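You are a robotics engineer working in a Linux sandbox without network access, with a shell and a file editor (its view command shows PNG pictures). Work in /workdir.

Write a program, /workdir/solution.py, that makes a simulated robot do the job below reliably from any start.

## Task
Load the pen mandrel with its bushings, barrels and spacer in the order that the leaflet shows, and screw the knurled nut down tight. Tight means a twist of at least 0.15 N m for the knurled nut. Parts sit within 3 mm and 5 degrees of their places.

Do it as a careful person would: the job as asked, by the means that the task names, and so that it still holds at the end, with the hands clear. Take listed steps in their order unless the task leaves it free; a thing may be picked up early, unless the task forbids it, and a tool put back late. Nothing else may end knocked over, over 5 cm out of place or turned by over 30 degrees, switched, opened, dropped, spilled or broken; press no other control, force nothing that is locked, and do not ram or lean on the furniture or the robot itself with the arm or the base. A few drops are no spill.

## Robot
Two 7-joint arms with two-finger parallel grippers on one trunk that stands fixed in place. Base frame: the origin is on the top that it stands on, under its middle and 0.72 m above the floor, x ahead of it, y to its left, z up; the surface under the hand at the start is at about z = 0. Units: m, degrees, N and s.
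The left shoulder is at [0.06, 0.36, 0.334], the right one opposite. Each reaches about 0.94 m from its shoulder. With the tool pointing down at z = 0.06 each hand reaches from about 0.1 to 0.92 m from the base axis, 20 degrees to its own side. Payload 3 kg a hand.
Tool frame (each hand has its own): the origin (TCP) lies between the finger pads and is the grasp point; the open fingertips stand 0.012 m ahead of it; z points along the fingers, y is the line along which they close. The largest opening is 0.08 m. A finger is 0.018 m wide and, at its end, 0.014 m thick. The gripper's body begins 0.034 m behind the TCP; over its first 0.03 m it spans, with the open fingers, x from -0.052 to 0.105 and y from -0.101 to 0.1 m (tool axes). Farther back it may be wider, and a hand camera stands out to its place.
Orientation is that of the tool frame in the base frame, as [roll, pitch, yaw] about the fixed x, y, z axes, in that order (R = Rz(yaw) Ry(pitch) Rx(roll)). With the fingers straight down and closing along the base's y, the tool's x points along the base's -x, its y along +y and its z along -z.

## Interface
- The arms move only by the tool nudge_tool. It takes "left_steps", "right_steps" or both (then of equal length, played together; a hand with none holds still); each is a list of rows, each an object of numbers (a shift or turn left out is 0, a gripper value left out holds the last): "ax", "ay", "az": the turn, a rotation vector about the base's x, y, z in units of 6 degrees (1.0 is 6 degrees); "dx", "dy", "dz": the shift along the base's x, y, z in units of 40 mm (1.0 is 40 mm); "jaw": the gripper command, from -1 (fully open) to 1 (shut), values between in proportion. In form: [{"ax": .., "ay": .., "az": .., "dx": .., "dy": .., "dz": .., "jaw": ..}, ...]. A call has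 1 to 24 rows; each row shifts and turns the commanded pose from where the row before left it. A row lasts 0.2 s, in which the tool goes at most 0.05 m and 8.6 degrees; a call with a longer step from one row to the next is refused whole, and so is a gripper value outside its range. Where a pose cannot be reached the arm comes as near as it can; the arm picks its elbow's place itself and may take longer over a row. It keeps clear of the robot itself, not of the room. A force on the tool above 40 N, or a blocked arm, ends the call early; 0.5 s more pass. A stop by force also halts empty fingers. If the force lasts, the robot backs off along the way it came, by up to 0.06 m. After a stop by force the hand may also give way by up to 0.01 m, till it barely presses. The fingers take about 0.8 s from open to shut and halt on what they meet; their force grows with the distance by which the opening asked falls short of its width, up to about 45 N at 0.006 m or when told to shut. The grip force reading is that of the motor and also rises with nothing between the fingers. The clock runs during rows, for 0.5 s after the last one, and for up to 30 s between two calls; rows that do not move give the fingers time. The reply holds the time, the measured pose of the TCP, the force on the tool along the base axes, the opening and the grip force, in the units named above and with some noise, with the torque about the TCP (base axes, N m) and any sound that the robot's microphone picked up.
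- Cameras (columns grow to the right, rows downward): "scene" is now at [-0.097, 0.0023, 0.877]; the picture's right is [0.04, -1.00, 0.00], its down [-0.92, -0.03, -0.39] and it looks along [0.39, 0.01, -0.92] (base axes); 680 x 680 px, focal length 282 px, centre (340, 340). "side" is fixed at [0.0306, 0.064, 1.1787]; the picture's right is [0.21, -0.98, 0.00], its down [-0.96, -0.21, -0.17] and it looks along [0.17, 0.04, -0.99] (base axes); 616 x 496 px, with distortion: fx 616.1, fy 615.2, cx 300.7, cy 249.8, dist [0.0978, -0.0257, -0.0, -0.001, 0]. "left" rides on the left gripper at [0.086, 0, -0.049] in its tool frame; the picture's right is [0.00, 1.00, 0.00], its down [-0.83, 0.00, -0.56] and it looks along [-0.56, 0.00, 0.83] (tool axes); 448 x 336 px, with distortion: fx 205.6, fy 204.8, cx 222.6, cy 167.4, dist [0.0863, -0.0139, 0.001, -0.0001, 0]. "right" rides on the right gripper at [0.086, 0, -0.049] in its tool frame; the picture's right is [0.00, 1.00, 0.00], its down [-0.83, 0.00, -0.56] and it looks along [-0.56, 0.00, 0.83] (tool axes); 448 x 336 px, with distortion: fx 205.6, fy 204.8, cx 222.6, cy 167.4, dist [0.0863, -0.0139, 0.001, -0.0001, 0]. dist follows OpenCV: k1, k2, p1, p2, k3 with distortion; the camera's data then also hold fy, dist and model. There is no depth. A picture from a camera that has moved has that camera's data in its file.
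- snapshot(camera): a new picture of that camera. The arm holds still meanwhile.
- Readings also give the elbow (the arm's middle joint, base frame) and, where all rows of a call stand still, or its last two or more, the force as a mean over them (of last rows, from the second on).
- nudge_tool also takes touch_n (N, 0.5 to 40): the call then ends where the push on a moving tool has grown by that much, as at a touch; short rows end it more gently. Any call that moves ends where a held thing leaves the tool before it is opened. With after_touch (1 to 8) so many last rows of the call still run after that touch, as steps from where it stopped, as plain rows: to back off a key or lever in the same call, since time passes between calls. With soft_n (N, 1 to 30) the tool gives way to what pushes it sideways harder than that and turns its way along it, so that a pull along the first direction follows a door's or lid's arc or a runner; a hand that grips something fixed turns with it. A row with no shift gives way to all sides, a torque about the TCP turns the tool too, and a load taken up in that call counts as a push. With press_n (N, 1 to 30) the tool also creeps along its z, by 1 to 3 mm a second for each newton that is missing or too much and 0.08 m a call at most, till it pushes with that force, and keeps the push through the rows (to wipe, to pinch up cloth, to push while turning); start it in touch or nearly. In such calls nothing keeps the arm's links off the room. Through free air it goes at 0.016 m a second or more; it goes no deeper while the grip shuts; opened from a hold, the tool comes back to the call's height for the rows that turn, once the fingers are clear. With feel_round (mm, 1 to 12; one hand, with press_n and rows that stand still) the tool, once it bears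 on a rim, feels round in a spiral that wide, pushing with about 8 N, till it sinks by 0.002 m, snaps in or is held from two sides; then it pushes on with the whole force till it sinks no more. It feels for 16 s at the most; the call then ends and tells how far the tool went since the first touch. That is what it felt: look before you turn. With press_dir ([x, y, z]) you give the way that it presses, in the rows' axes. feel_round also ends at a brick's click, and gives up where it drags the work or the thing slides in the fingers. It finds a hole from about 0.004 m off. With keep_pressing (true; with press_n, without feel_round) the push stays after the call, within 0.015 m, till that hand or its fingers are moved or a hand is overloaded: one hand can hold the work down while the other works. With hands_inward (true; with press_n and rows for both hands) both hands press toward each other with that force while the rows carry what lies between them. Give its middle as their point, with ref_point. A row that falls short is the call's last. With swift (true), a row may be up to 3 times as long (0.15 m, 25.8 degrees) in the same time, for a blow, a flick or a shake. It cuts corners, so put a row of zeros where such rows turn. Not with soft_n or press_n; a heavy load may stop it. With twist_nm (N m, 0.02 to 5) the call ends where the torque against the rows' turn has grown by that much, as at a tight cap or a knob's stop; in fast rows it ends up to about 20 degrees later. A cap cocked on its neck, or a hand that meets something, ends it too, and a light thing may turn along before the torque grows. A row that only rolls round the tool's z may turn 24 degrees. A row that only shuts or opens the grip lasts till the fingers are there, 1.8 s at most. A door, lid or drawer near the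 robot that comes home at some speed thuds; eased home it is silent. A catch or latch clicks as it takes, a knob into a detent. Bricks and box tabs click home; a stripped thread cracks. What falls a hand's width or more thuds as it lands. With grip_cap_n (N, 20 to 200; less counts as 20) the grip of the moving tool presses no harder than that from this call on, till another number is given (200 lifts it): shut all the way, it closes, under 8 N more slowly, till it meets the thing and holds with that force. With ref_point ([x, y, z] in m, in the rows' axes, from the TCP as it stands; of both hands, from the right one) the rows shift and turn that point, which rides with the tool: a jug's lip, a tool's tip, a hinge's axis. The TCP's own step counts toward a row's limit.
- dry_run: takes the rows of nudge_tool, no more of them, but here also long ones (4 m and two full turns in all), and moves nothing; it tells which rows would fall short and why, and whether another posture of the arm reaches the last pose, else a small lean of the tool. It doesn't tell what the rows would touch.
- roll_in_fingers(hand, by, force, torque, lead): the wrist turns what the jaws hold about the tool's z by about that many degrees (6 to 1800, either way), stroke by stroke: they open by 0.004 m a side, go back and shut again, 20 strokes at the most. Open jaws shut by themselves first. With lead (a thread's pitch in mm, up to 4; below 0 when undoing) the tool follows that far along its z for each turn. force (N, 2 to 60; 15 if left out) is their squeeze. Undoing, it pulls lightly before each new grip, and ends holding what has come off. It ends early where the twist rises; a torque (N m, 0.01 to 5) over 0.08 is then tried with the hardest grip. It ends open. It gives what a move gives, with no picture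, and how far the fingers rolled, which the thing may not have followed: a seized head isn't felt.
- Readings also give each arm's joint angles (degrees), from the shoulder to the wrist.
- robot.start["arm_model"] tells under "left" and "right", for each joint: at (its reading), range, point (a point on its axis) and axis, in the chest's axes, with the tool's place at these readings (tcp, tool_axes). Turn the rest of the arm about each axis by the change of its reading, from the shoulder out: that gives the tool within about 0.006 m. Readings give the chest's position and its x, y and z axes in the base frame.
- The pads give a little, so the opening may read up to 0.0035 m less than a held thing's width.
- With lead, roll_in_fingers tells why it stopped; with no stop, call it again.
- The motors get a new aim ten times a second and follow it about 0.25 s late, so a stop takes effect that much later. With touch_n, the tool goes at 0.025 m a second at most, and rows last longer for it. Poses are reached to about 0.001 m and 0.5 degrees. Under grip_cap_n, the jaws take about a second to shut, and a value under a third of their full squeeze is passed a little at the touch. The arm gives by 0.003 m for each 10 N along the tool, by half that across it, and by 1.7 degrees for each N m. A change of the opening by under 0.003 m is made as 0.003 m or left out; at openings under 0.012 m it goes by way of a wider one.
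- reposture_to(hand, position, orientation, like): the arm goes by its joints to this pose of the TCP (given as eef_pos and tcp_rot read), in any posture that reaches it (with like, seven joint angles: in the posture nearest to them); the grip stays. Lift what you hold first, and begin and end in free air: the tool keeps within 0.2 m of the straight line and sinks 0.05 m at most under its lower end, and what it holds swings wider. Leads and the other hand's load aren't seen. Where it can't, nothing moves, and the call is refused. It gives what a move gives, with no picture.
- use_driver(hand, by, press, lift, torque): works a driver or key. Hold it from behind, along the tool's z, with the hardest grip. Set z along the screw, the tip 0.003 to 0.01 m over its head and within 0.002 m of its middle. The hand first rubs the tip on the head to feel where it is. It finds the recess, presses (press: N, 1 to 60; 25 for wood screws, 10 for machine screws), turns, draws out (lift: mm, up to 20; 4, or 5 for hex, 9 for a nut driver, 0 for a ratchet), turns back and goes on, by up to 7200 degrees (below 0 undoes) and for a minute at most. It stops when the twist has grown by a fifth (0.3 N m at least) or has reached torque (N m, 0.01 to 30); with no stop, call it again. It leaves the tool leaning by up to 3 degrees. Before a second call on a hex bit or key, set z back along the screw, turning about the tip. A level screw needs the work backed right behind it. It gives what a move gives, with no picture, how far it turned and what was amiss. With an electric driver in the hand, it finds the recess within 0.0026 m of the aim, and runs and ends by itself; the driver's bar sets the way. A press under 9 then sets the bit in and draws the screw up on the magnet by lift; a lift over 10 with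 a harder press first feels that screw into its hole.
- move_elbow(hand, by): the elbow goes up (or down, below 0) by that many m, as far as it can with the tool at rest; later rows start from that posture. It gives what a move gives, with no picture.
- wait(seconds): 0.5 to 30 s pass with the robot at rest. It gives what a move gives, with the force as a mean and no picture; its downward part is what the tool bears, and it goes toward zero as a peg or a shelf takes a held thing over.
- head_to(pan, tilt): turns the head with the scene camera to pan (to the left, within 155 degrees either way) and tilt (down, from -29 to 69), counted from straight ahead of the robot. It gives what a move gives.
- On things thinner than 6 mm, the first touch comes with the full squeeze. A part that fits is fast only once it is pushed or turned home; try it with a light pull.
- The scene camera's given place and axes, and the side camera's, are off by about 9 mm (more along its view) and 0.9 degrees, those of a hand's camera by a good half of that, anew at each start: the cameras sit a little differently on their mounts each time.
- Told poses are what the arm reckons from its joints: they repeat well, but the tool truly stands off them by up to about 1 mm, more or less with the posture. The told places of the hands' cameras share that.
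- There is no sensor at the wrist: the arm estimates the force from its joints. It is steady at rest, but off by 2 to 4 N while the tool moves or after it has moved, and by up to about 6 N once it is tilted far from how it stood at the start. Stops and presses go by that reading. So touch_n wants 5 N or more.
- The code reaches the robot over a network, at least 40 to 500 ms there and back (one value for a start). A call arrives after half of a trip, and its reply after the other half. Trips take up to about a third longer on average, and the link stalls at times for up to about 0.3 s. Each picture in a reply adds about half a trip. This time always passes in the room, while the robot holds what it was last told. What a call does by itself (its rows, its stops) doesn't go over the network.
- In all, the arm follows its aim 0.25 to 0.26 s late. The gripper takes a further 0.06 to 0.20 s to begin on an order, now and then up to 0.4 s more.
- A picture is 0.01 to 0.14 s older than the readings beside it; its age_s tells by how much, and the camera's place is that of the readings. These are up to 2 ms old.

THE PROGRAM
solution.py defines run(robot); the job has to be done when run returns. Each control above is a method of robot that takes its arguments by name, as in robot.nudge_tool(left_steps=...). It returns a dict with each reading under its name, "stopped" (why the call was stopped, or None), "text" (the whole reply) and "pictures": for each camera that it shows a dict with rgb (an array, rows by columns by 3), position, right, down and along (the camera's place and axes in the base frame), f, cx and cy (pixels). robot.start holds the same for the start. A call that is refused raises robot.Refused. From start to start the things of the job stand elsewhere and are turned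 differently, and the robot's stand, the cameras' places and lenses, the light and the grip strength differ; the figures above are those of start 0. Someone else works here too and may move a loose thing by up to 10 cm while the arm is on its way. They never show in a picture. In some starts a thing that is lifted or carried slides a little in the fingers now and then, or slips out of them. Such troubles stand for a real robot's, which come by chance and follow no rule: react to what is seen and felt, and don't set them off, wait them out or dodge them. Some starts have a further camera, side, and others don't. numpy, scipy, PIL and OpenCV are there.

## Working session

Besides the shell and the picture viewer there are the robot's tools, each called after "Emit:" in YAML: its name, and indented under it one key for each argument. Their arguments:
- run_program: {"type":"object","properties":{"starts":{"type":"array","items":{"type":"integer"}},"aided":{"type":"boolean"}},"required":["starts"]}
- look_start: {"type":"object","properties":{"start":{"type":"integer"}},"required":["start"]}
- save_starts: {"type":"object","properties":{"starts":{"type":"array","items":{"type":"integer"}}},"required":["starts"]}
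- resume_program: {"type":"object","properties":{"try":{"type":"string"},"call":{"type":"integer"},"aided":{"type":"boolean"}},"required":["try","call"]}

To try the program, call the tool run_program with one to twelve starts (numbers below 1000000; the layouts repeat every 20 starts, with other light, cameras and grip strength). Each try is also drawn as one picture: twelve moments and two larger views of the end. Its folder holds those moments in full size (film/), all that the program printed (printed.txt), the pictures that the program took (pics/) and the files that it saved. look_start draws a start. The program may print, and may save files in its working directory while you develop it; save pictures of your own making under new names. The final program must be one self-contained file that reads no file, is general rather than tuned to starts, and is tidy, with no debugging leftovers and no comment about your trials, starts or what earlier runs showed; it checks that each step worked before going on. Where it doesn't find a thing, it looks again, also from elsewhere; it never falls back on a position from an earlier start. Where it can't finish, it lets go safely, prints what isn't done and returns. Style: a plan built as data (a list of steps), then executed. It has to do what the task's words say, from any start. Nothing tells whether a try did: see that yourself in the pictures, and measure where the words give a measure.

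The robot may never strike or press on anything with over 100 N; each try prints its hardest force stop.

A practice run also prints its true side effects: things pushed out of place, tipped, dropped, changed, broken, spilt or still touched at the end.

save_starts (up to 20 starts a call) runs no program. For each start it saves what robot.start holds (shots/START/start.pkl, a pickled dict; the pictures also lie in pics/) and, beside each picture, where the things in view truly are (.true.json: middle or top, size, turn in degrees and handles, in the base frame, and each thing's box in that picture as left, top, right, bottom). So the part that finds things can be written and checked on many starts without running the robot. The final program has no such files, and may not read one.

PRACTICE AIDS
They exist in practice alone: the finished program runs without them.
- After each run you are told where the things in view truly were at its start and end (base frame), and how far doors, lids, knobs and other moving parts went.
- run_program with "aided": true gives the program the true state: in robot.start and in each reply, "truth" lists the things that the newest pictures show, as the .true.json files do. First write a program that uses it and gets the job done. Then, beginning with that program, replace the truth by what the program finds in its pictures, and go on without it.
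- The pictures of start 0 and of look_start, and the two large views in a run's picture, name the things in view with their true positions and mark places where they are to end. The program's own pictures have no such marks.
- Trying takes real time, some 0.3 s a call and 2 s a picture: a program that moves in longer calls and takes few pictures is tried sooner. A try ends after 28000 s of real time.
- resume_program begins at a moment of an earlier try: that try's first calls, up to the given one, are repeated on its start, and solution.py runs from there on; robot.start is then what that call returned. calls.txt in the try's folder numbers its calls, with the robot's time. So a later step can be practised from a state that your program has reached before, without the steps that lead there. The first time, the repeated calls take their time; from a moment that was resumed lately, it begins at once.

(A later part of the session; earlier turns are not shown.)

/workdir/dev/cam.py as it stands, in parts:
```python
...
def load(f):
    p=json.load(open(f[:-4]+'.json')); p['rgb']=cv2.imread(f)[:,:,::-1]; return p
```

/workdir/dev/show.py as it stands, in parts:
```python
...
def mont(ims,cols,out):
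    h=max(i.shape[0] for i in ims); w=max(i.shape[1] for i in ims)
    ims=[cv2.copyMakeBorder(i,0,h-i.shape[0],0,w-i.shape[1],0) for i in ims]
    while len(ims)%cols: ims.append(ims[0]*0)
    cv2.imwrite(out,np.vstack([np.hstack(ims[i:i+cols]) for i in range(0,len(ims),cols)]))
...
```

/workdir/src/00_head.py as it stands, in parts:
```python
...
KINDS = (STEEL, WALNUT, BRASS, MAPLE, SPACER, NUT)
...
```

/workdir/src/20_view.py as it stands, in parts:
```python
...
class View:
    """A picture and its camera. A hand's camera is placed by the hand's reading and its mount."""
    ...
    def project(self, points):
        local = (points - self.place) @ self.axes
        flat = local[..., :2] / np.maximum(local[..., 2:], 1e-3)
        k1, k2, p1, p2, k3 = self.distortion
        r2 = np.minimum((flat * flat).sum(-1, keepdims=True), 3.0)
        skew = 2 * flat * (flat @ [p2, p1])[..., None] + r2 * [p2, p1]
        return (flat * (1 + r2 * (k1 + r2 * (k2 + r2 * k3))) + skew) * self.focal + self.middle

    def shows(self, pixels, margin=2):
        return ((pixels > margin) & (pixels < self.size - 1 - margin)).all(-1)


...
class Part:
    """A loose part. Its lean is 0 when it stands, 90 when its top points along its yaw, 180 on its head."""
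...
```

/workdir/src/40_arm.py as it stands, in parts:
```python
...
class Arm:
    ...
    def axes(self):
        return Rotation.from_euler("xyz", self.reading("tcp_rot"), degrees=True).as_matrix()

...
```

```bash
cd /workdir/runs; for s in 2 3 6 8; do echo "== $s"; grep -E "DROP|after|TROUBLE|leant|press|plan.*None|Traceback|Error|real s" 009_start$s/printed.txt | cut -c1-260; done
```

```text
== 2
      plan right calibrate 42 None 0.0s
      plan right calibrate 42 None 0.0s
      plan right calibrate 42 None 0.0s
DROP steel bushing [ 0.4198 -0.2249  0.255 ] [ 0.9947 -0.1031  0.    ]
   after 1s [([0.454, -0.229, 0.007], -164.0, 0), ([0.405, 0.046, 0.007], 46.0, 0)]
   after 5s [([0.454, -0.229, 0.007], -164.0, 0), ([0.405, 0.046, 0.007], 46.0, 0)]
DROP long walnut barrel [ 0.3005 -0.0648  0.2558] [0.8689 0.495  0.    ]
   after 1s [([0.343, -0.043, 0.027], 120.0, 0)]
   after 5s [([0.343, -0.043, 0.027], 120.0, 0)]
DROP brass bushing [ 0.34   -0.105   0.2548] [-0.4423  0.8968  0.    ]
   after 1s [([0.319, -0.061, 0.006], -76.0, 0)]
   after 5s [([0.319, -0.061, 0.006], -76.0, 0)]
DROP short maple barrel [0.3    0.0155 0.2554] [-0.3333  0.9428  0.    ]
   after 1s [([0.129, 0.111, 0.011], -24.0, 90)]
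   after 5s [([0.129, 0.111, 0.011], -24.0, 90)]
DROP steel bushing [0.3798 0.0748 0.2547] [ 0.5597 -0.8287  0.    ]
   after 1s [([0.454, -0.229, 0.007], -164.0, 0), ([0.42, 0.017, 0.007], 6.0, 0)]
   after 5s [([0.454, -0.229, 0.007], -164.0, 0), ([0.42, 0.017, 0.007], 6.0, 0)]
DROP spacer [ 0.2404 -0.0251  0.2553] [-0.0563  0.9984  0.    ]
   after 1s [([0.238, 0.041, 0.006], 125.0, 0)]
   after 5s [([0.238, 0.041, 0.006], 125.0, 0)]
DROP knurled nut [ 0.2598 -0.0252  0.255 ] [ 0.9983 -0.0587  0.    ]
   after 1s [([0.312, -0.028, 0.007], -69.0, 0)]
   after 5s [([0.312, -0.028, 0.007], -69.0, 0)]
real s 253
== 3
DROP steel bushing [ 0.3398 -0.1002  0.2551] [0.732  0.6813 0.    ]
   after 1s [([0.439, -0.184, 0.006], -149.0, 90), ([0.279, -0.192, 0.007], -22.0, 0)]
   after 5s [([0.439, -0.184, 0.006], -149.0, 90), ([0.279, -0.192, 0.007], -22.0, 0)]
DROP long walnut barrel [ 0.1803 -0.1801  0.2553] [ 0.7706 -0.6373  0.    ]
   after 1s [([0.189, -0.148, 0.011], -97.0, 90)]
   after 5s [([0.189, -0.148, 0.011], -97.0, 90)]
TROUBLE the left hand did not get where it was sent: stopped in row 4 (left hand): the held thing left the tool; the commanded pose is now the measured one
real s 166
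== 6
      plan right calibrate 42 None 0.0s
      plan right calibrate 42 None 0.0s
      plan right calibrate 42 None 0.0s
TROUBLE the right hand did not get where it was sent: stopped in row 3 (right hand): the held thing left the tool; the commanded pose is now the measured one
real s 120
== 8
      plan right calibrate 42 None 0.0s
      plan right calibrate 42 None 0.0s
      plan right calibrate 42 None 0.0s
   62 nudg r pick touch_n=12 [239.4, 238.9, 16.3] [180.0, 10.1, -109.9] F [-0.5, 1.0, -0.4] Tz 0.12 w 0.0248 t 114.2 the right wrist leant on something, up to 6 N
   63 nudg r pick [239.3, 239.8, 16.7] [179.9, 10.4, -109.8] F [-1.1, 1.0, -0.6] Tz 0.05 w 0.0122 t 115.4 the right wrist leant on something, up to 9 N
   64 nudg r pick [233.4, 217.2, 254.8] [180.0, 10.2, -109.9] F [-1.0, 0.7, -1.0] Tz -0.01 w 0.012 t 118.3 the right wrist leant on something, up to 9 N
      plan right collect 13 None 0.0s
real s 63
Traceback (most recent call last):
AttributeError: 'NoneType' object has no attribute 'hover'
```

```bash
cd /workdir/runs; for s in 11 13 15 19; do echo "== $s"; grep -E "DROP|after|TROUBLE|leant|press|plan.*None|Traceback|Error|real s" 009_start$s/printed.txt | cut -c1-260; done
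```

```text
== 11
      plan right calibrate 42 None 0.0s
      plan right calibrate 42 None 0.0s
      plan right calibrate 42 None 0.1s
DROP steel bushing [ 0.4005 -0.1653  0.2553] [0.6051 0.7962 0.    ]
   after 1s [([0.673, 0.021, 0.006], -95.0, 90), ([0.277, 0.238, 0.007], 148.0, 0)]
   after 5s [([0.673, 0.021, 0.006], -95.0, 90), ([0.277, 0.238, 0.007], 148.0, 0)]
      plan right collect 39 None 0.0s
TROUBLE the left hand did not get where it was sent: it fell short
TROUBLE the left hand did not get where it was sent: it fell short
real s 105
Traceback (most recent call last):
Traceback (most recent call last):
Traceback (most recent call last):
== 13
      plan right calibrate 42 None 0.0s
      plan right calibrate 42 None 0.0s
      plan right calibrate 42 None 0.0s
DROP steel bushing [ 0.3597 -0.105   0.255 ] [ 0.9908 -0.1354  0.    ]
   after 1s [([0.27, -0.178, 0.006], -61.0, 90), ([0.253, 0.029, 0.007], 59.0, 0)]
   after 5s [([0.27, -0.178, 0.006], -61.0, 90), ([0.253, 0.029, 0.007], 59.0, 0)]
DROP long walnut barrel [ 0.3193 -0.0653  0.2541] [0.0582 0.9983 0.    ]
   after 1s [([0.323, -0.024, 0.027], 30.0, 0)]
   after 5s [([0.323, -0.024, 0.027], 30.0, 0)]
      plan right collect 2376 None 0.6s
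  122 nudg l pick touch_n=12 [297.9, 233.1, 41.7] [-179.9, 0.0, 69.9] F [-1.7, -0.3, -0.8] Tz -0.21 w 0.0281 t 203.4 the left forearm leant on something, up to 57 N | hardest press of base, trunk or arm so far: 53 N | stops so far: 1 | stopped in row 4 (left h
TROUBLE the left hand did not get where it was sent: stopped in row 4 (left hand): the arm was blocked (forearm on something outside); the commanded pose is now the measured one
  123 wait r recover [379.9, -500.0, 380.0] [-179.8, 0.0, 156.1] F [1.5, 1.2, 1.3] Tz 0.08 w 0.0801 t 206.1 hardest press of base, trunk or arm so far: 53 N | stops so far: 1
  124 nudg l recover [297.8, 233.2, 255.1] [-180.0, 0.1, 69.9] F [-1.3, 1.1, -1.0] Tz -0.15 w 0.0281 t 208.1 hardest press of base, trunk or arm so far: 53 N | stops so far: 1
  125 nudg l scan [297.8, 233.2, 255.1] [-179.9, 0.1, 69.9] F [-1.3, 1.0, -0.8] Tz -0.16 w 0.0797 t 209.6 hardest press of base, trunk or arm so far: 53 N | stops so far: 1
  126 nudg l go [150.1, 67.2, 255.1] [-180.0, -10.0, 90.0] F [-2.5, 1.2, -0.3] Tz -0.05 w 0.0797 t 212.5 hardest press of base, trunk or arm so far: 53 N | stops so far: 1
  127 repo l go [149.8, 68.0, 255.1] [-179.9, -9.9, 90.1] F [-2.6, -0.7, 0.8] Tz 0.04 w 0.0797 t 214.2 hardest press of base, trunk or arm so far: 53 N | stops so far: 1
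  128 repo l go [149.5, 67.9, 255.1] [-179.9, -10.1, 90.2] F [-1.9, 0.2, 0.6] Tz 0.08 w 0.0797 t 215.7 hardest press of base, trunk or arm so far: 53 N | stops so far: 1
  130 nudg l go [362.2, -21.4, 255.1] [-179.7, -30.0, 119.8] F [-4.5, -1.0, -0.6] Tz -0.21 w 0.0797 t 218.9 hardest press of base, trunk or arm so far: 53 N | stops so far: 1
  131 repo l go [362.6, -20.9, 255.8] [-179.6, -29.9, 119.8] F [-3.0, -1.1, 0.8] Tz -0.28 w 0.0797 t 220.2 hardest press of base, trunk or arm so far: 53 N | stops so far: 1
  132 repo l go [362.1, -21.7, 254.9] [-179.7, -29.9, 119.8] F [-2.0, 1.2, 0.4] Tz -0.11 w 0.0797 t 221.5 hardest press of base, trunk or arm so far: 53 N | stops so far: 1
  134 nudg l go [362.1, 228.5, 254.5] [-179.7, -29.9, 119.8] F [-3.6, -1.2, 1.1] Tz -0.26 w 0.0797 t 224.5 hardest press of base, trunk or arm so far: 53 N | stops so far: 1
  136 nudg l go [192.2, 179.1, 255.2] [-179.7, -29.9, 119.8] F [-1.9, 0.9, 0.5] Tz -0.09 w 0.0797 t 227.0 hardest press of base, trunk or arm so far: 53 N | stops so far: 1
  138 nudg r scan [379.8, -500.0, 380.0] [-179.8, 0.0, 156.1] F [1.3, 0.4, 1.4] Tz 0.03 w 0.0801 t 228.3 hardest press of base, trunk or arm so far: 53 N | stops so far: 1
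  139 nudg l go_back [380.3, 500.6, 380.1] [-179.8, 0.0, -155.9] F [-2.3, 0.7, 0.1] Tz -0.1 w 0.0797 t 232.3 hardest press of base, trunk or arm so far: 53 N | stops so far: 1
  140 repo l go_back [380.1, 500.0, 379.2] [179.8, 0.1, -156.0] F [-1.2, -1.7, 0.5] Tz 0.09 w 0.0797 t 233.6 hardest press of base, trunk or arm so far: 53 N | stops so far: 1
  141 nudg r go [149.7, 25.5, 255.4] [-179.6, -30.2, -89.9] F [0.9, 1.7, 1.0] Tz 0.11 w 0.0801 t 238.3 hardest press of base, trunk or arm so far: 53 N | stops so far: 1
  142 repo r go [150.7, 25.7, 254.9] [-179.9, -30.1, -89.9] F [1.2, 1.6, 1.2] Tz 0.1 w 0.0801 t 239.6 hardest press of base, trunk or arm so far: 53 N | stops so far: 1
  143 repo r go [150.6, 25.5, 255.0] [179.8, -30.1, -89.8] F [0.2, 2.7, 1.4] Tz 0.18 w 0.0801 t 240.9 hardest press of base, trunk or arm so far: 53 N | stops so far: 1
  145 nudg r go [363.5, 21.4, 254.2] [179.8, -30.3, -120.0] F [1.5, 1.8, 0.5] Tz 0.09 w 0.0801 t 243.6 hardest press of base, trunk or arm so far: 53 N | stops so far: 1
  147 nudg r go [363.6, -228.0, 254.5] [179.8, -30.2, -120.0] F [1.8, 2.1, 1.5] Tz 0.17 w 0.0801 t 246.6 hardest press of base, trunk or arm so far: 53 N | stops so far: 1
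  149 nudg r go [193.4, -177.8, 255.0] [179.9, -30.2, -120.0] F [0.9, 2.0, 1.0] Tz 0.13 w 0.0801 t 249.3 hardest press of base, trunk or arm so far: 53 N | stops so far: 1
  151 nudg l scan [380.1, 500.2, 379.5] [179.8, 0.1, -156.0] F [-3.8, -1.4, 0.8] Tz 0.04 w 0.0797 t 250.4 hardest press of base, trunk or arm so far: 53 N | stops so far: 1
  152 nudg r go_back [379.6, -500.0, 379.8] [-179.9, -0.2, 155.8] F [1.7, 0.8, 1.8] Tz -0.05 w 0.0801 t 254.2 hardest press of base, trunk or arm so far: 53 N | stops so far: 1
  153 repo r go_back [380.0, -500.1, 379.7] [-180.0, 0.1, 156.0] F [2.1, 2.0, 0.5] Tz 0.05 w 0.0801 t 255.6 hardest press of base, trunk or arm so far: 53 N | stops so far: 1
  154 repo r go_back [379.9, -499.5, 379.7] [-180.0, 0.1, 156.0] F [0.5, 2.6, 0.0] Tz 0.02 w 0.0801 t 256.8 hardest press of base, trunk or arm so far: 53 N | stops so far: 1
  155 nudg l go [149.4, -24.3, 255.7] [179.8, -30.1, 90.2] F [-3.6, -2.3, 0.5] Tz -0.09 w 0.0797 t 261.4 hardest press of base, trunk or arm so far: 53 N | stops so far: 1
  156 repo l go [149.9, -24.4, 255.1] [179.9, -30.1, 90.4] F [-3.2, -1.1, 0.3] Tz -0.02 w 0.0797 t 262.7 hardest press of base, trunk or arm so far: 53 N | stops so far: 1
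  157 repo l go [149.7, -24.4, 255.0] [179.9, -30.0, 90.3] F [-1.2, -1.9, -1.4] Tz 0.03 w 0.0797 t 264.0 hardest press of base, trunk or arm so far: 53 N | stops so far: 1
  159 nudg l go [362.0, -21.5, 254.9] [-179.9, -30.2, 120.2] F [-4.2, -0.7, -0.7] Tz -0.28 w 0.0797 t 266.7 hardest press of base, trunk or arm so far: 53 N | stops so far: 1
  161 nudg l go [361.5, 228.7, 254.7] [180.0, -30.2, 120.1] F [-1.7, -0.1, -0.1] Tz -0.11 w 0.0797 t 269.8 hardest press of base, trunk or arm so far: 53 N | stops so far: 1
  162 repo l go [362.0, 228.2, 255.3] [180.0, -30.2, 120.1] F [-1.9, -0.5, 0.6] Tz -0.19 w 0.0797 t 271.3 hardest press of base, trunk or arm so far: 53 N | stops so far: 1
  164 nudg l go [192.1, 178.6, 254.9] [180.0, -30.2, 120.1] F [-0.8, -0.8, 0.2] Tz -0.12 w 0.0797 t 273.9 hardest press of base, trunk or arm so far: 53 N | stops so far: 1
  166 nudg r scan [379.7, -499.6, 380.2] [-180.0, 0.2, 156.0] F [1.3, 0.9, 0.6] Tz 0.0 w 0.0801 t 275.0 hardest press of base, trunk or arm so far: 53 N | stops so far: 1
  167 nudg l go_back [379.9, 500.0, 380.1] [179.9, 0.0, -156.0] F [-1.3, -0.5, -0.9] Tz -0.03 w 0.0797 t 278.9 hardest press of base, trunk or arm so far: 53 N | stops so far: 1
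  168 repo l go_back [380.0, 499.7, 379.7] [179.9, -0.1, -156.1] F [-0.4, -0.5, 1.3] Tz 0.11 w 0.0797 t 280.2 hardest press of base, trunk or arm so far: 53 N | stops so far: 1
  169 nudg r go [149.8, 26.2, 254.1] [-179.8, -30.1, -90.3] F [2.1, 1.8, 1.9] Tz 0.0 w 0.0801 t 284.6 hardest press of base, trunk or arm so far: 53 N | stops so far: 1
  170 repo r go [150.1, 26.1, 254.9] [-179.9, -30.0, -89.9] F [1.2, 1.2, 1.7] Tz 0.07 w 0.0801 t 286.0 hardest press of base, trunk or arm so far: 53 N | stops so far: 1
  171 repo r go [150.2, 25.9, 254.8] [-179.9, -30.0, -90.0] F [1.0, 1.9, -0.7] Tz 0.05 w 0.0801 t 287.3 hardest press of base, trunk or arm so far: 53 N | stops so far: 1
  173 nudg r go [363.6, 21.8, 254.9] [-179.9, -30.1, -120.0] F [2.2, 1.7, 2.0] Tz 0.02 w 0.0801 t 290.0 hardest press of base, trunk or arm so far: 53 N | stops so far: 1
  175 nudg r go [363.6, -228.2, 254.1] [-179.9, -30.1, -120.0] F [1.1, 2.3, 0.7] Tz 0.23 w 0.0801 t 293.1 hardest press of base, trunk or arm so far: 53 N | stops so far: 1
  177 nudg r go [193.5, -177.8, 255.1] [-179.8, -30.1, -120.0] F [2.2, -0.5, 0.2] Tz 0.11 w 0.0801 t 295.6 hardest press of base, trunk or arm so far: 53 N | stops so far: 1
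  179 nudg r go_back [379.4, -500.0, 379.3] [180.0, 0.0, 155.8] F [1.0, 3.2, 0.4] Tz 0.13 w 0.0801 t 299.6 hardest press of base, trunk or arm so far: 53 N | stops so far: 1
  180 repo r go_back [380.4, -499.6, 380.3] [180.0, 0.0, 155.9] F [0.6, 2.0, -0.1] Tz 0.06 w 0.0801 t 300.9 hardest press of base, trunk or arm so far: 53 N | stops so far: 1
  181 repo r go_back [380.2, -500.3, 380.0] [180.0, 0.0, 155.9] F [1.5, 1.2, 0.2] Tz 0.13 w 0.0801 t 302.2 hardest press of base, trunk or arm so far: 53 N | stops so far: 1
real s 174
== 15
DROP steel bushing [0.3193 0.0954 0.256 ] [-0.1346  0.9909  0.    ]
   after 1s [([0.416, 0.091, 0.007], -127.0, 0), ([0.17, 0.063, 0.007], -162.0, 0)]
   after 5s [([0.416, 0.091, 0.007], -127.0, 0), ([0.17, 0.063, 0.007], -162.0, 0)]
TROUBLE the left hand did not get where it was sent: it fell short
real s 162
== 19
      plan right calibrate 42 None 0.0s
      plan right calibrate 42 None 0.0s
      plan right calibrate 42 None 0.0s
DROP steel bushing [ 0.3402 -0.0449  0.2551] [-0.2628 -0.9648  0.    ]
   after 1s [([0.333, -0.083, 0.007], -143.0, 0), ([0.18, 0.228, 0.007], -47.0, 0)]
   after 5s [([0.333, -0.083, 0.007], -143.0, 0), ([0.18, 0.228, 0.007], -47.0, 0)]
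DROP long walnut barrel [0.0795 0.1549 0.255 ] [0.9855 0.1698 0.    ]
   after 1s [([0.09, 0.167, 0.237], -90.0, 30)]
   after 5s [([0.09, 0.167, 0.237], -90.0, 30)]
TROUBLE the right hand did not get where it was sent: stopped in row 4 (right hand): the held thing left the tool; the commanded pose is now the measured one
real s 172
```

```bash
cd /workdir/runs; sed -n '/^ *57 /,$p' 009_start8/printed.txt | cut -c1-300 | head -30; echo; grep -nE "^ *(11[3-9]|12[0-2]) " -B1 009_start13/printed.txt | cut -c1-330; echo; tail -32 009_start11/printed.txt | cut -c1-420; echo; grep -B14 -A2 "fell short" 009_start15/printed.txt | cut -c1-420
```

```text
122-      plan right collect 2376 None 0.6s
123:  113 nudg l go [297.9, 234.1, 255.7] [180.0, -0.4, 70.0] F [0.0, -0.4, 0.0] Tz 0.09 w 0.0399 t 190.7 
124:  114 repo l go [298.2, 233.6, 255.2] [179.8, -0.1, 70.0] F [-0.9, -0.6, 0.9] Tz 0.13 w 0.0399 t 192.2 
125:  115 repo l go [297.7, 233.9, 255.5] [179.8, 0.0, 70.0] F [-1.3, -0.5, -0.1] Tz 0.09 w 0.0399 t 193.6 
126:  116 nudg l pick [297.6, 234.0, 255.4] [179.8, -0.1, 70.0] F [-1.4, -0.6, -0.3] Tz 0.09 w 0.0281 t 194.7 
127:  118 nudg l pick [297.4, 233.8, 103.1] [-180.0, 0.0, 69.9] F [-1.9, 1.2, -0.5] Tz 0.15 w 0.0281 t 199.0 
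128:  120 nudg l pick [297.9, 233.8, 48.7] [-180.0, 0.0, 69.9] F [-1.5, 0.5, -0.6] Tz 0.03 w 0.0281 t 200.7 
129:  122 nudg l pick touch_n=12 [297.9, 233.1, 41.7] [-179.9, 0.0, 69.9] F [-1.7, -0.3, -0.8] Tz -0.21 w 0.0281 t 203.4 the left forearm leant on something, up to 57 N | hardest press of base, trunk or arm so far: 53 N | stops so far: 1 | stopped in row 4 (left hand): the arm was blocked (forearm on something outside); the comm

  File "solution.py", line 517, in move
    raise Trouble(f"the {self.side} hand did not get where it was sent: {stopped}")
<run_path>.Trouble: the left hand did not get where it was sent: it fell short

During handling of the above exception, another exception occurred:

Traceback (most recent call last):
  File "solution.py", line 1007, in run
    try: _run(robot)
         ~~~~^^^^^^^
  File "solution.py", line 960, in run
    job.recover()
    ~~~~~~~~~~~^^
  File "solution.py", line 1039, in recover
    if self.held: self.put_down(self.loader if self.loader.trail else self.other(self.loader),0)
                  ~~~~~~~~~~~~~^^^^^^^^^^^^^^^^^^^^^^^^^^^^^^^^^^^^^^^^^^^^^^^^^^^^^^^^^^^^^^^^^
  File "solution.py", line 812, in put_down
    self.go(arm, reach)
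    ~~~~~~~^^^^^^^^^^^^
  File "solution.py", line 673, in go
    arm.travel(reach.hover, reach.posture)
    ~~~~~~~~~~^^^^^^^^^^^^^^^^^^^^^^^^^^^^
  File "solution.py", line 547, in travel
    self.move(hover, self.chain.shoulder)
    ~~~~~~~~~^^^^^^^^^^^^^^^^^^^^^^^^^^^^
  File "solution.py", line 517, in move
    raise Trouble(f"the {self.side} hand did not get where it was sent: {stopped}")
<run_path>.Trouble: the left hand did not get where it was sent: it fell short

   83 nudg l [416.5, 90.8, 60.1] [179.9, -39.9, 30.2] F [1.8, 1.2, 0.5] Tz 0.03 w 0.04 t 142.8 
   85 nudg l [354.6, 55.0, 255.9] [179.9, -40.0, 30.2] F [2.2, 1.5, -0.4] Tz -0.03 w 0.04 t 145.2 
      plan left collect 2145 ([0.232, -0.212, 0.048, -127.0, 0.0], 'gap 45 merit -1') 1.2s
      plan right collect 2145 ([0.232, -0.212, 0.048, 53.0, 30.0], 'gap 34 merit -4') 1.1s
   86 nudg l go [232.9, -212.6, 256.1] [-180.0, -0.1, 53.2] F [0.4, 2.2, -0.1] Tz -0.16 w 0.04 t 150.2 
   87 nudg l pick [232.7, -212.7, 256.0] [-180.0, -0.1, 53.2] F [0.4, 2.1, -0.2] Tz -0.13 w 0.04 t 151.2 
   89 nudg l pick [232.8, -212.7, 144.1] [-179.9, -0.1, 53.1] F [0.9, 2.2, 2.1] Tz -0.06 w 0.04 t 153.0 
   91 nudg l pick [232.3, -212.1, 89.6] [180.0, -0.1, 53.1] F [-1.2, -0.1, -0.3] Tz -0.08 w 0.04 t 154.7 
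   93 nudg l pick touch_n=12 [232.8, -212.9, 48.4] [180.0, -0.1, 53.1] F [0.2, 2.0, 0.9] Tz -0.07 w 0.04 t 157.6 
   94 nudg l pick [232.8, -212.9, 48.4] [180.0, -0.1, 53.1] F [0.2, 2.0, 0.9] Tz -0.07 w 0.0207 t 159.0 
   95 nudg l pick [232.7, -212.3, 256.5] [180.0, -0.2, 53.2] F [0.8, 2.2, -0.6] Tz -0.12 w 0.0207 t 161.7 
      HELD [0.233, -0.212, 0.236] 143.0 1 off model mm [ 0.2  0.  -0.9]
      plan left collect 13 ([0.06, -0.165, 0.255, -60.0, 0.0], 'gap 19 merit -4') 0.1s
   97 nudg l go [160.6, -199.7, 257.3] [179.9, -0.4, 79.5] F [0.3, 0.9, 0.6] Tz 0.09 w 0.0207 t 163.8 
TROUBLE the left hand did not get where it was sent: it fell short
   98 wait r recover [379.7, -499.9, 380.5] [180.0, 0.0, 156.1] F [0.2, -2.8, -0.6] Tz 0.05 w 0.0801 t 166.6 
      plan left put_down 270 ([0.32, 0.095, 0.048, -45.0, 0.0], 'gap 61 merit -0') 0.6s
```

```bash
cd /workdir; ls runs/009_start13 runs/009_start13/film; cat dev/cal2.py dev/show.py dev/cam.py; python -c "
import pickle,pprint
d=pickle.load(open('runs/009_start13/views.pkl','rb'))
pprint.pprint(d['start']['truth'],width=200)
print(len(d['views']))
"
```

```text
runs/009_start13:
calls.txt
film
film.png
pics
printed.txt
solution.py
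views.pkl

runs/009_start13/film:
00_0s.png
01_20s.png
02_38s.png
03_59s.png
04_80s.png
05_100s.png
06_129s.png
07_156s.png
08_191s.png
09_225s.png
10_270s.png
11_302s.png
import sys,pickle; sys.path.insert(0,'dev')
from cam import *
from scipy.ndimage import gaussian_filter1d, uniform_filter1d
from show import mont
np.set_printoptions(precision=2,suppress=True,linewidth=170)
Rn=Rot.from_euler('zyx',[90,-34.22,0],degrees=True).as_matrix(); pn=np.array([.086,0,-.049])
fs=sorted(f for f in glob.glob('runs/003_start0/pics/*.png') if '000_' not in f)
def snap_edges(v,P,T,reach,chan=None,signed=False):
    uv=v.project(P); t=v.project(P+1e-4*T)-uv; t/=np.linalg.norm(t,axis=1)[:,None]; n=np.c_[t[:,1],-t[:,0]]
    s=np.arange(-reach,reach+.01,.25); pr=v.sample(uv[:,None]+s[None,:,None]*n[:,None])
    pr=uniform_filter1d(pr,3,axis=0,mode='nearest')
    g=gaussian_filter1d(pr,2.5,axis=1,order=1,mode='nearest')
    g=np.linalg.norm(g,axis=2) if chan is None else abs(g@chan)
    i=np.clip(g.argmax(1),1,len(s)-2); k=np.arange(len(i)); a,b,c=g[k,i-1],g[k,i],g[k,i+1]
    off=s[i]+.25*np.clip(.5*(a-c)/np.minimum(a-2*b+c,-1e-9),-1,1)
    ok=(uv>3).all(1)&(uv[:,0]<444)&(uv[:,1]<332)&(abs(off)<reach-.3)
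    return uv+off[:,None]*n,n,b*ok
ez=np.array([0,0,1.]); t=np.linspace(0,1,12)[:,None]
def seg(a,b): a=np.array(a);b=np.array(b); return a+(b-a)*t,(b-a)/np.linalg.norm(b-a)+0*t
def model(x,g,v):
    c=np.r_[x[6:8],0]; a=x[8]; hx,hy,hz=g[:3]; ex=np.array([np.cos(a),np.sin(a),0]); ey=np.array([-ex[1],ex[0],0]); out=[]
    for nrm,h,tan,l in [(ex,hx,ey,hy),(-ex,hx,-ey,hy),(ey,hy,-ex,hx),(-ey,hy,ex,hx)]:
        out.append((*seg(c+nrm*h-tan*l*.85+ez*hz,c+nrm*h+tan*l*.85+ez*hz),(v.p-c)@nrm-h))
    Rt=v.R0@Rn.T; pt=v.p0-Rt@pn; xf,xb,zt,zb,t1,t2=g[3:9]
    for s in (1,-1):
        w=v.w/2+(g[9] if v.w==0 else 0)
        for a,b in [((xf,w+.002,zt),(xf,w+.007,zt)),((xf,w+t1,.010),(xf,w+t1,-.004)),((.006,w+t2,zb),(-.007,w+t2,zb)),((xb,w+.002,zb),(xb,w+.006,zb))]:
            out.append((*seg(pt+Rt@(np.array(a)*[1,s,1]),pt+Rt@(np.array(b)*[1,s,1])),-1))
    return out
H=('right','left'); V={h:[View(load(f)) for f in fs if h in f] for h in H}
for h in H:
    for v in V[h]: v.w=.08
    V[h][-1].w=0
for f,w in (('004',.04),('006',.04),('030',.04),('075',.0122),('125',.0316),('127',.0316)):
    v=View(load(f'runs/004_start0/pics/{f}_right.png')); v.w=w; v.only=True; V['right'].append(v)
for v in V['right']: v.p0=v.p0-np.array([.0006,-.0018,0])
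X={h:np.r_[np.load(f'dev/mount0_{h}.npy'),.2505,.149,0] for h in H}
g0=np.array([.038,.0555,.02,.0088,-.0088,.012,-.0065,.0095,.008,0]); g=g0.copy()
for reach in (6,6,4,3,2,2):
    obs=[]
    for hi,h in enumerate(H):
      for vi,v in enumerate(V[h]):
        v.set(X[h])
        for k,(P,T,side) in enumerate(model(X[h],g,v)):
            if (k<4 and hasattr(v,'only')) or 0<side<.05 or (side>0 and reach>3) or (k>=4 and v.w==0 and k%4 in (1,2) and reach>4): continue
            q,n,w=snap_edges(v,P,T,reach if k>3 else min(reach,3),np.array([1,-1,0]) if k<4 and side<0 else None); obs.append((h,vi,k,q,n,w>.3))
    def res(z,full=False):
        XX={'right':z[:9],'left':z[9:18]}; gg=z[18:]
        M={h:[model(XX[h],gg,v.set(XX[h])) for v in V[h]] for h in H}
        r=[((V[h][vi].project(M[h][vi][k][0])-q)*n).sum(1)*w*(1 if k<4 or full else .5) for h,vi,k,q,n,w in obs]
        if full: return r
        return np.r_[np.concatenate(r),(gg-g0)/np.array([2,2,2,.01,3,3,3,3,3,3])*300,z[3:6]*30,z[12:15]*30]
    z=least_squares(res,np.r_[X['right'],X['left'],g],loss='soft_l1',f_scale=.3,x_scale=1e-3).x
    X={'right':z[:9],'left':z[9:18]}; g=z[18:]
print('g',g*1e3)
r=res(z,True)
for h in H:
    x=X[h]; print(h,'mount mm',x[:3]*1e3,'deg',np.degrees(x[3:6]),'base',x[6:8]*1e3,np.degrees(x[8]).round(2)); np.save(f'dev/mount1_{h}.npy',x)
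    for vi in range(9,len(V[h])): print(vi,' '.join('%d:%.2f'%(o[2],np.median(a)) for o,a in zip(obs,r) if o[:2]==(h,vi)))
import sys,glob,cv2,numpy as np
def mont(ims,cols,out):
    h=max(i.shape[0] for i in ims); w=max(i.shape[1] for i in ims)
    ims=[cv2.copyMakeBorder(i,0,h-i.shape[0],0,w-i.shape[1],0) for i in ims]
    while len(ims)%cols: ims.append(ims[0]*0)
    cv2.imwrite(out,np.vstack([np.hstack(ims[i:i+cols]) for i in range(0,len(ims),cols)]))
if __name__=='__main__':
    ims=[]
    for f in sys.argv[2:]:
        im=cv2.imread(f); cv2.putText(im,f.split('/')[-1][:-4],(5,18),0,.6,(0,0,255),2); ims.append(im)
    mont(ims,int(sys.argv[1]),'dev/m0.png')
import numpy as np, cv2, json, glob
from scipy.spatial.transform import Rotation as Rot
from scipy.optimize import least_squares
from scipy.ndimage import map_coordinates, gaussian_filter
class View:
    def __init__(s,pic,mount=np.zeros(6)):
        s.pic=pic; s.rgb=pic['rgb'].astype(np.float32)
        s.R0=Rot.from_matrix(np.array([pic['right'],pic['down'],pic['along']]).T).as_matrix(); s.p0=np.array(pic['position'],float)
        s.K=np.array([[pic['f'],0,pic['cx']],[0,pic.get('fy',pic['f']),pic['cy']],[0,0,1.]]); s.dist=np.array(pic.get('dist',np.zeros(5)),float)
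        s.set(mount)
    def set(s,m):
        s.p=s.p0+s.R0@m[:3]; s.R=s.R0@Rot.from_rotvec(m[3:6]).as_matrix(); return s
    def project(s,P):
        q=(np.asarray(P)-s.p)@s.R; z=np.maximum(q[...,2],1e-3); x=q[...,0]/z; y=q[...,1]/z
        k1,k2,p1,p2,k3=s.dist; r2=np.minimum(x*x+y*y,3.); g=1+r2*(k1+r2*(k2+r2*k3))
        return np.stack([s.K[0,0]*(x*g+2*p1*x*y+p2*(r2+2*x*x))+s.K[0,2], s.K[1,1]*(y*g+p1*(r2+2*y*y)+2*p2*x*y)+s.K[1,2]],-1)
    def ray(s,uv):
        n=cv2.undistortPoints(np.array(uv,float).reshape(-1,1,2),s.K,s.dist).reshape(-1,2)
        return np.c_[n,np.ones(len(n))]@s.R.T
    def on(s,uv,z):
        d=s.ray(uv); return s.p+d*((z-s.p[2])/d[:,2:3])
    def sample(s,uv):
        return np.stack([map_coordinates(s.rgb[...,c],[uv[...,1],uv[...,0]],order=1,mode='nearest') for c in range(3)],-1)
    def ortho(s,c,z,half,res):
        g=np.arange(-half,half+res/2,res); X,Y=np.meshgrid(c[0]+g,c[1]+g,indexing='ij')
        return s.sample(s.project(np.stack([X,Y,X*0+z],-1)))
def load(f):
    p=json.load(open(f[:-4]+'.json')); p['rgb']=cv2.imread(f)[:,:,::-1]; return p
[{'centre': [0.262, 0.457, 0.007], 'foot_top_z': [0.0, 0.014], 'name': 'steel bushing', 'size': [0.013, 0.013, 0.014], 'tilt': 0, 'yaw': 135.0},
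 {'centre': [0.423, 0.139, 0.027], 'foot_top_z': [0.0, 0.053], 'name': 'long walnut barrel', 'size': [0.021, 0.021, 0.053], 'tilt': 0, 'yaw': 69.0},
 {'centre': [0.298, 0.234, 0.006], 'foot_top_z': [0.0, 0.012], 'name': 'brass bushing', 'size': [0.016, 0.016, 0.012], 'tilt': 0, 'yaw': 34.0},
 {'centre': [0.336, 0.155, 0.021], 'foot_top_z': [0.0, 0.041], 'name': 'short maple barrel', 'size': [0.021, 0.021, 0.041], 'tilt': 0, 'yaw': -145.0},
 {'centre': [0.253, 0.029, 0.007], 'foot_top_z': [0.0, 0.014], 'name': 'steel bushing', 'size': [0.013, 0.013, 0.014], 'tilt': 0, 'yaw': 59.0},
 {'centre': [0.158, 0.008, 0.006], 'foot_top_z': [0.0, 0.012], 'name': 'mandrel spacer', 'size': [0.017, 0.017, 0.012], 'tilt': 0, 'yaw': -165.0},
 {'centre': [0.157, 0.119, 0.007], 'foot_top_z': [0.0, 0.014], 'name': 'knurled nut', 'size': [0.024, 0.024, 0.014], 'tilt': 0, 'yaw': 16.0},
 {'centre': [0.655, 0.1, 0.62], 'foot_top_z': [0.6, 0.64], 'name': 'oak turning square', 'size': [0.04, 0.14, 0.04], 'tilt': 0, 'yaw': -91.0},
 {'centre': [0.655, 0.01, 0.62], 'foot_top_z': [0.6, 0.64], 'name': 'cedar turning square', 'size': [0.04, 0.14, 0.04], 'tilt': 0, 'yaw': -88.0},
 {'centre': [0.655, 0.18, 0.62], 'foot_top_z': [0.6, 0.64], 'name': 'cherry turning square', 'size': [0.04, 0.14, 0.04], 'tilt': 0, 'yaw': -94.0},
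 {'centre': [0.655, -0.07, 0.62], 'foot_top_z': [0.6, 0.64], 'name': 'ash turning square', 'size': [0.04, 0.14, 0.04], 'tilt': 0, 'yaw': -85.0},
 {'centre': [0.611, 0.08, 0.133], 'foot_top_z': [0.0, 0.265], 'name': 'pen mandrel leaflet', 'size': [0.42, 0.193, 0.265], 'tilt': 0, 'yaw': -93.0}]
52
```

View /workdir/runs/009_start13/film/08_191s.png

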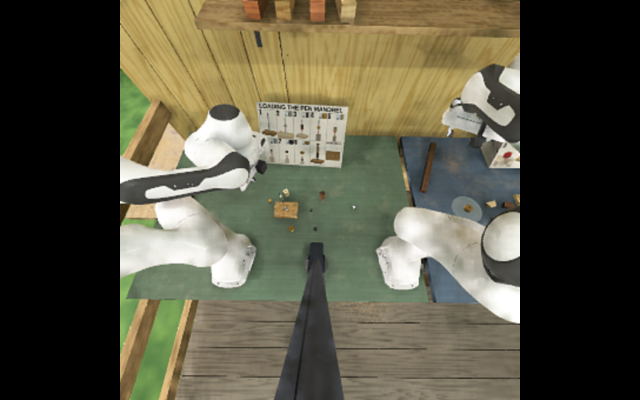

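```bash
cd /workdir/runs; cat 009_start8/printed.txt | cut -c1-250 | tail -42 | head -30; ls 009_start8/film; python -c "
import pickle,pprint
d=pickle.load(open('009_start13/views.pkl','rb'))
for v in d['views']:
    if 115<v['n']<124: print(v['n'],v['joints'],v['leaflet'],v['foot'])
d=pickle.load(open('009_start8/views.pkl','rb'))
for v in d['views'][-4:]: print(v['n'],v['joints'],v['leaflet'],v['foot'])
print([t for t in d['start']['truth'] if 'leaflet' in t['name']])
"
```

```text
      plan right look_at 68 ([0.362, 0.022, 0.255, 60.0, 30.0], 'gap 71 merit -0') 0.4s
   46 nudg r go [362.0, 22.0, 254.7] [179.9, -30.1, -120.1] F [-1.6, 0.1, 0.1] Tz 0.12 w 0.08 t 83.9 
      plan right look_at 68 ([0.362, -0.228, 0.255, 60.0, 30.0], 'gap 71 merit -1') 0.3s
   48 nudg r go [361.7, -227.1, 254.8] [-180.0, -30.0, -120.0] F [-0.1, -0.6, -0.6] Tz 0.08 w 0.08 t 86.8 
   49 repo r go [361.6, -227.4, 255.2] [-180.0, -30.0, -120.0] F [-0.6, -2.2, 1.2] Tz -0.07 w 0.08 t 88.2 
      plan right look_at 68 ([0.192, -0.178, 0.255, 60.0, 30.0], 'gap 104 merit -0') 0.4s
   51 nudg r go [191.8, -177.7, 254.9] [-179.9, -30.1, -120.1] F [-1.6, 0.6, -0.7] Tz 0.21 w 0.08 t 90.7 
      plan right calibrate 5 ([0.25, 0.15, 0.16, 90.0, 0.0], 'gap 90 merit -1') 0.2s
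      parts [('steel', [0.24, 0.238, 0.007], -8.0, 0.0), ('long ', [0.175, 0.027, 0.027], 55.0, 0.0), ('brass', [0.178, 0.145, 0.006], 95.0, 0.0), ('short', [0.345, 0.174, 0.021], 128.0, 0.0), ('steel', [0.402, 0.042, 0.007], 54.0, 0.0), ('space', [0
STEP collect
      plan left collect 2376 ([0.24, 0.238, 0.016, 60.0, 40.0], 'gap 11 merit -19') 1.1s
      plan right collect 2376 ([0.24, 0.238, 0.015, 70.0, -10.0], 'gap 12 merit -11') 1.0s
   53 nudg r go [232.7, 218.3, 254.9] [-179.9, 10.0, -110.0] F [0.1, 0.2, -0.4] Tz 0.02 w 0.08 t 96.8 
   54 repo r go [232.3, 218.4, 255.3] [-179.9, 10.1, -110.0] F [-1.5, 1.3, -0.3] Tz 0.02 w 0.08 t 98.3 
   55 repo r go [232.7, 218.3, 254.5] [180.0, 10.0, -110.0] F [-0.4, 1.2, -1.7] Tz -0.07 w 0.08 t 99.9 
   56 nudg r pick [232.8, 218.3, 254.5] [180.0, 10.0, -110.0] F [-0.4, 1.2, -1.6] Tz -0.07 w 0.0248 t 101.4 
   58 nudg r pick touch_n=12 [237.5, 230.4, 105.0] [180.0, 10.0, -110.1] F [-0.4, 1.9, -0.4] Tz 0.04 w 0.0248 t 108.5 
   60 nudg r pick touch_n=12 [238.5, 235.6, 50.0] [180.0, 10.0, -110.1] F [-0.3, 0.2, -1.5] Tz 0.03 w 0.0248 t 111.7 
   62 nudg r pick touch_n=12 [239.4, 238.9, 16.3] [180.0, 10.1, -109.9] F [-0.5, 1.0, -0.4] Tz 0.12 w 0.0248 t 114.2 the right wrist leant on something, up to 6 N
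   63 nudg r pick [239.3, 239.8, 16.7] [179.9, 10.4, -109.8] F [-1.1, 1.0, -0.6] Tz 0.05 w 0.0122 t 115.4 the right wrist leant on something, up to 9 N
   64 nudg r pick [233.4, 217.2, 254.8] [180.0, 10.2, -109.9] F [-1.0, 0.7, -1.0] Tz -0.01 w 0.012 t 118.3 the right wrist leant on something, up to 9 N
      HELD [0.233, 0.215, 0.245] -7.0 0 off model mm [ 0.7 -0.4 -0. ]
      plan right collect 13 None 0.0s
real s 63
Traceback (most recent call last):
  File "solution.py", line 1007, in run
00_0s.png
01_11s.png
02_17s.png
03_31s.png
04_43s.png
05_50s.png
06_63s.png
07_68s.png
08_84s.png
09_97s.png
10_108s.png
11_119s.png
117 {'left': array([ 83.6, -79.4, -56.1, 167.3, -55. ,  86.6, -36.9]), 'right': array([-14.1, -38.2,  -8. , 146.8,  -5.4,  71.3,   5.3])} [ 0.51463225  0.08505042 -3.        ] [0.25 0.15 0.  ]
119 {'left': array([ -31.2,  -46.4,   85.1,  172.3,   78. ,   47.6, -130.8]), 'right': array([-14.1, -38.2,  -8. , 146.8,  -5.4,  71.3,   5.3])} [ 0.51463225  0.08505042 -3.        ] [0.25 0.15 0.  ]
121 {'left': array([ -49.2,  -43. ,  106.7,  167.6,   93.1,   40.9, -141. ]), 'right': array([-14.1, -38.2,  -8. , 146.8,  -5.4,  71.3,   5.3])} [ 0.51463225  0.08505042 -3.        ] [0.25 0.15 0.  ]
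57 {'left': array([ -8.8, -38.8, -12.5, 146.7,  -8.3,  71.6,   8.2]), 'right': array([ 99.5,  11.2, -26.6, 120.6,   6.8,  39.6,  -1.1])} [0.45773507 0.0552685  4.        ] [0.25 0.15 0.  ]
59 {'left': array([ -8.8, -38.8, -12.5, 146.7,  -8.3,  71.6,   8.2]), 'right': array([ 92.9,  29.4, -18.6, 119.5,  19.7,  23.5, -10.1])} [0.45773507 0.0552685  4.        ] [0.25 0.15 0.  ]
61 {'left': array([ -8.8, -38.8, -12.5, 146.7,  -8.3,  71.6,   8.2]), 'right': array([ 89.2,  36.9, -14.2, 116.5,  22.3,  18.7, -12. ])} [0.45773507 0.0552685  4.        ] [0.25 0.15 0.  ]
65 {'left': array([ -8.8, -38.8, -12.5, 146.7,  -8.3,  71.6,   8.2]), 'right': array([ 99.8,  11. , -27. , 120.9,   6.9,  39.3,  -1.4])} [0.45773507 0.0552685  4.        ] [0.25 0.15 0.  ]
[{'name': 'pen mandrel leaflet', 'centre': [0.554, 0.062, 0.133], 'size': [0.42, 0.193, 0.265], 'yaw': -86.0, 'tilt': 0, 'foot_top_z': [0.0, 0.265]}]
```

```bash
cd /workdir; cat > dev/data.py <<'EOF'
import sys,pickle,glob,types,time
sys.path.insert(0,'/workdir/dev')
exec(''.join(open(f).read() for f in sorted(glob.glob('/workdir/src/*.py'))))
from show import mont
np.set_printoptions(precision=3,suppress=True,linewidth=190)
def load_run(name):
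    d=pickle.load(open(f'/workdir/runs/{name}/views.pkl','rb')); out=[]
    for r in d['views']:
        pic=dict(r['pic'],rgb=cv2.imdecode(r['png'],1))
        arm=types.SimpleNamespace(position=r['tcp'],camera_axes=r['camera_axes'],camera_place=r['camera_place'],opening=r['opening'],mount=r['mount'])
        v=View(pic,arm); v.r=r; v.side=r['side']; v.n=r['n']; v.who=r['who']; v.truth=r['truth']; out.append(v)
    return d['start'],out
def true_parts(things,low=.035):
    out=[]
    for t in things:
        k=[k for k in KINDS if k.name in t['name']]
        if k and t['centre'][2]<low: out.append(Part(k[0],np.array(t['centre']),t['yaw'],float(t['tilt'])))
    return out
def crop(v,p,half=.02,size=150):
    c=v.project(p); d=(p-v.place)@v.axes[:,2]; s=half*v.focal[0]/d
    M=np.array([[2*s/size,0,c[0]-s],[0,2*s/size,c[1]-s]])
    return cv2.warpAffine(v.rgb,M,(size,size),flags=cv2.INTER_CUBIC|cv2.WARP_INVERSE_MAP).clip(0,255).astype(np.uint8)[:,:,::-1].copy(),M
RUNS=['008_start0','008_start1']+['009_start%d'%s for s in (2,3,6,8,11,13,15,19)]
EOF
cat > dev/v1.py <<'EOF'
from data import *
rows={k.name:[] for k in KINDS}; lying=[]
for run in RUNS:
    st,V=load_run(run)
    for v in V:
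        for p in true_parts(v.truth):
            d=np.linalg.norm(p.centre-v.place)
            if d<.19 and v.shows(v.project(p.centre),20) and np.linalg.norm(p.centre-v.tcp)>.025:
                im,_=crop(v,p.centre,.036 if p.kind.square else .02,150); cv2.putText(im,run[9:]+':%d'%v.n,(2,12),0,.4,(0,0,255),1)
                (lying if p.lean>20 else rows[p.kind.name]).append((d,im))
ims=[]
for k,l in list(rows.items())+[('l',lying)]:
    print(k,len(l)); l.sort(key=lambda a:a[0]); idx=np.linspace(0,len(l)-1,9).astype(int); ims+=[l[i][1] for i in idx]
mont(ims,9,'dev/m0.png')
EOF
python dev/v1.py
```

```text
steel bushing 44
long walnut barrel 31
brass bushing 15
short maple barrel 7
spacer 15
knurled nut 7
l 12
```

View /workdir/dev/m0.png

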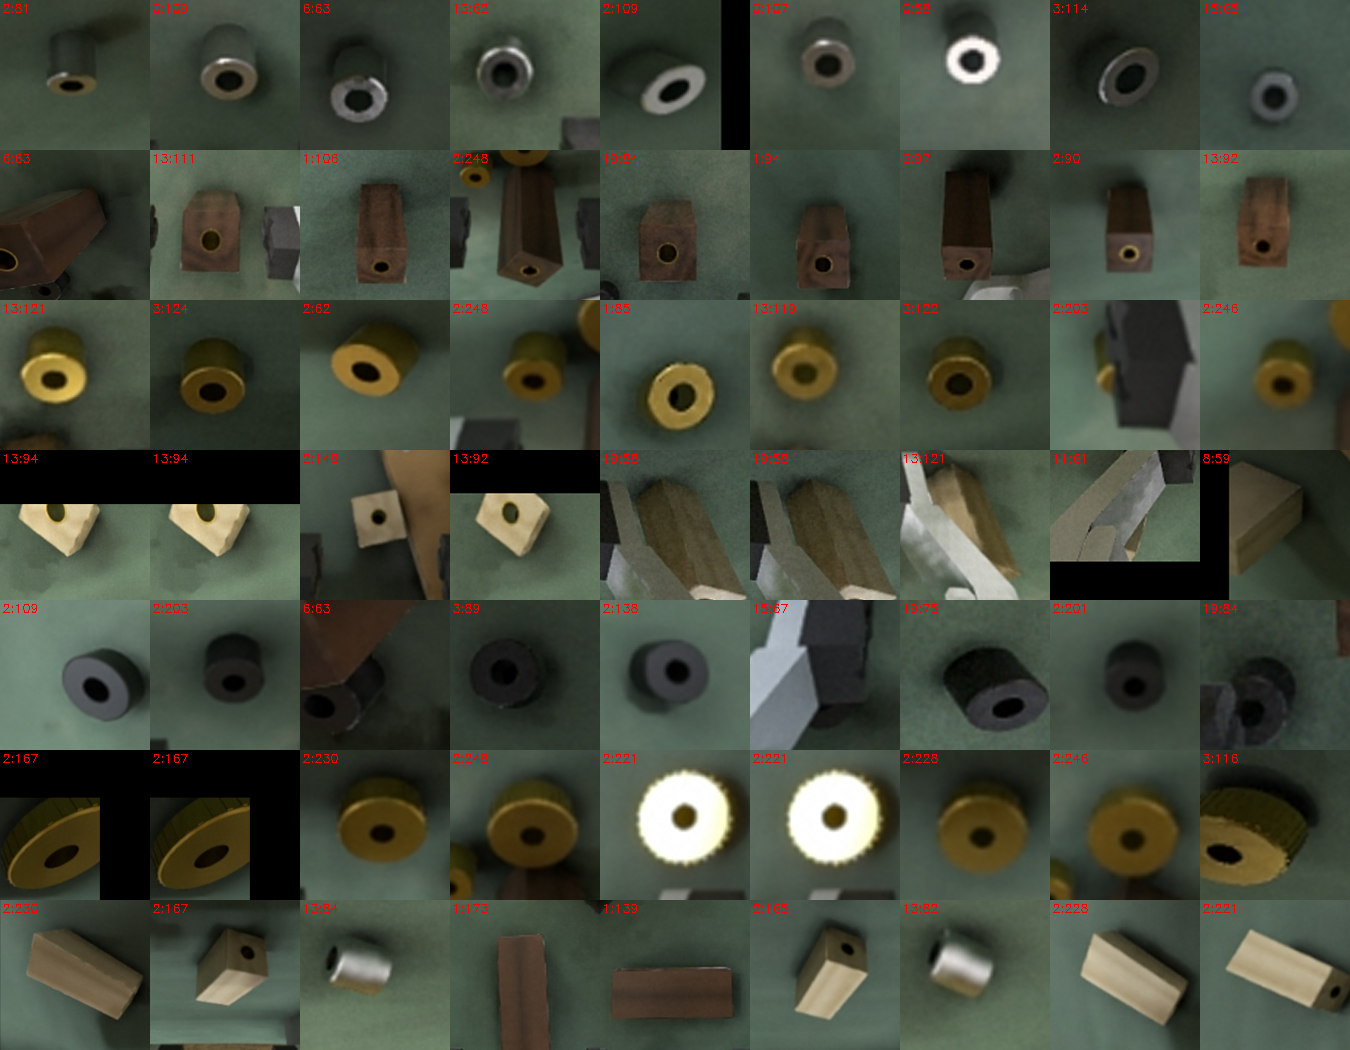

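```bash
cd /workdir; cat > dev/v2.py <<'EOF'
from data import *
ims=[]
for run in sys.argv[1:]:
    st,V=load_run(run)
    for v in V[:16]:
        if v.who not in('calibrate','look_at'): break
        im=v.rgb.astype(np.uint8)[:,:,::-1].copy(); cv2.putText(im,'%s %d %s'%(v.side,v.n,v.who),(2,14),0,.5,(0,0,255),1); ims.append(im)
mont(ims,4,'dev/m0.png')
EOF
python dev/v2.py 009_start3
```

```text
(no output)
```

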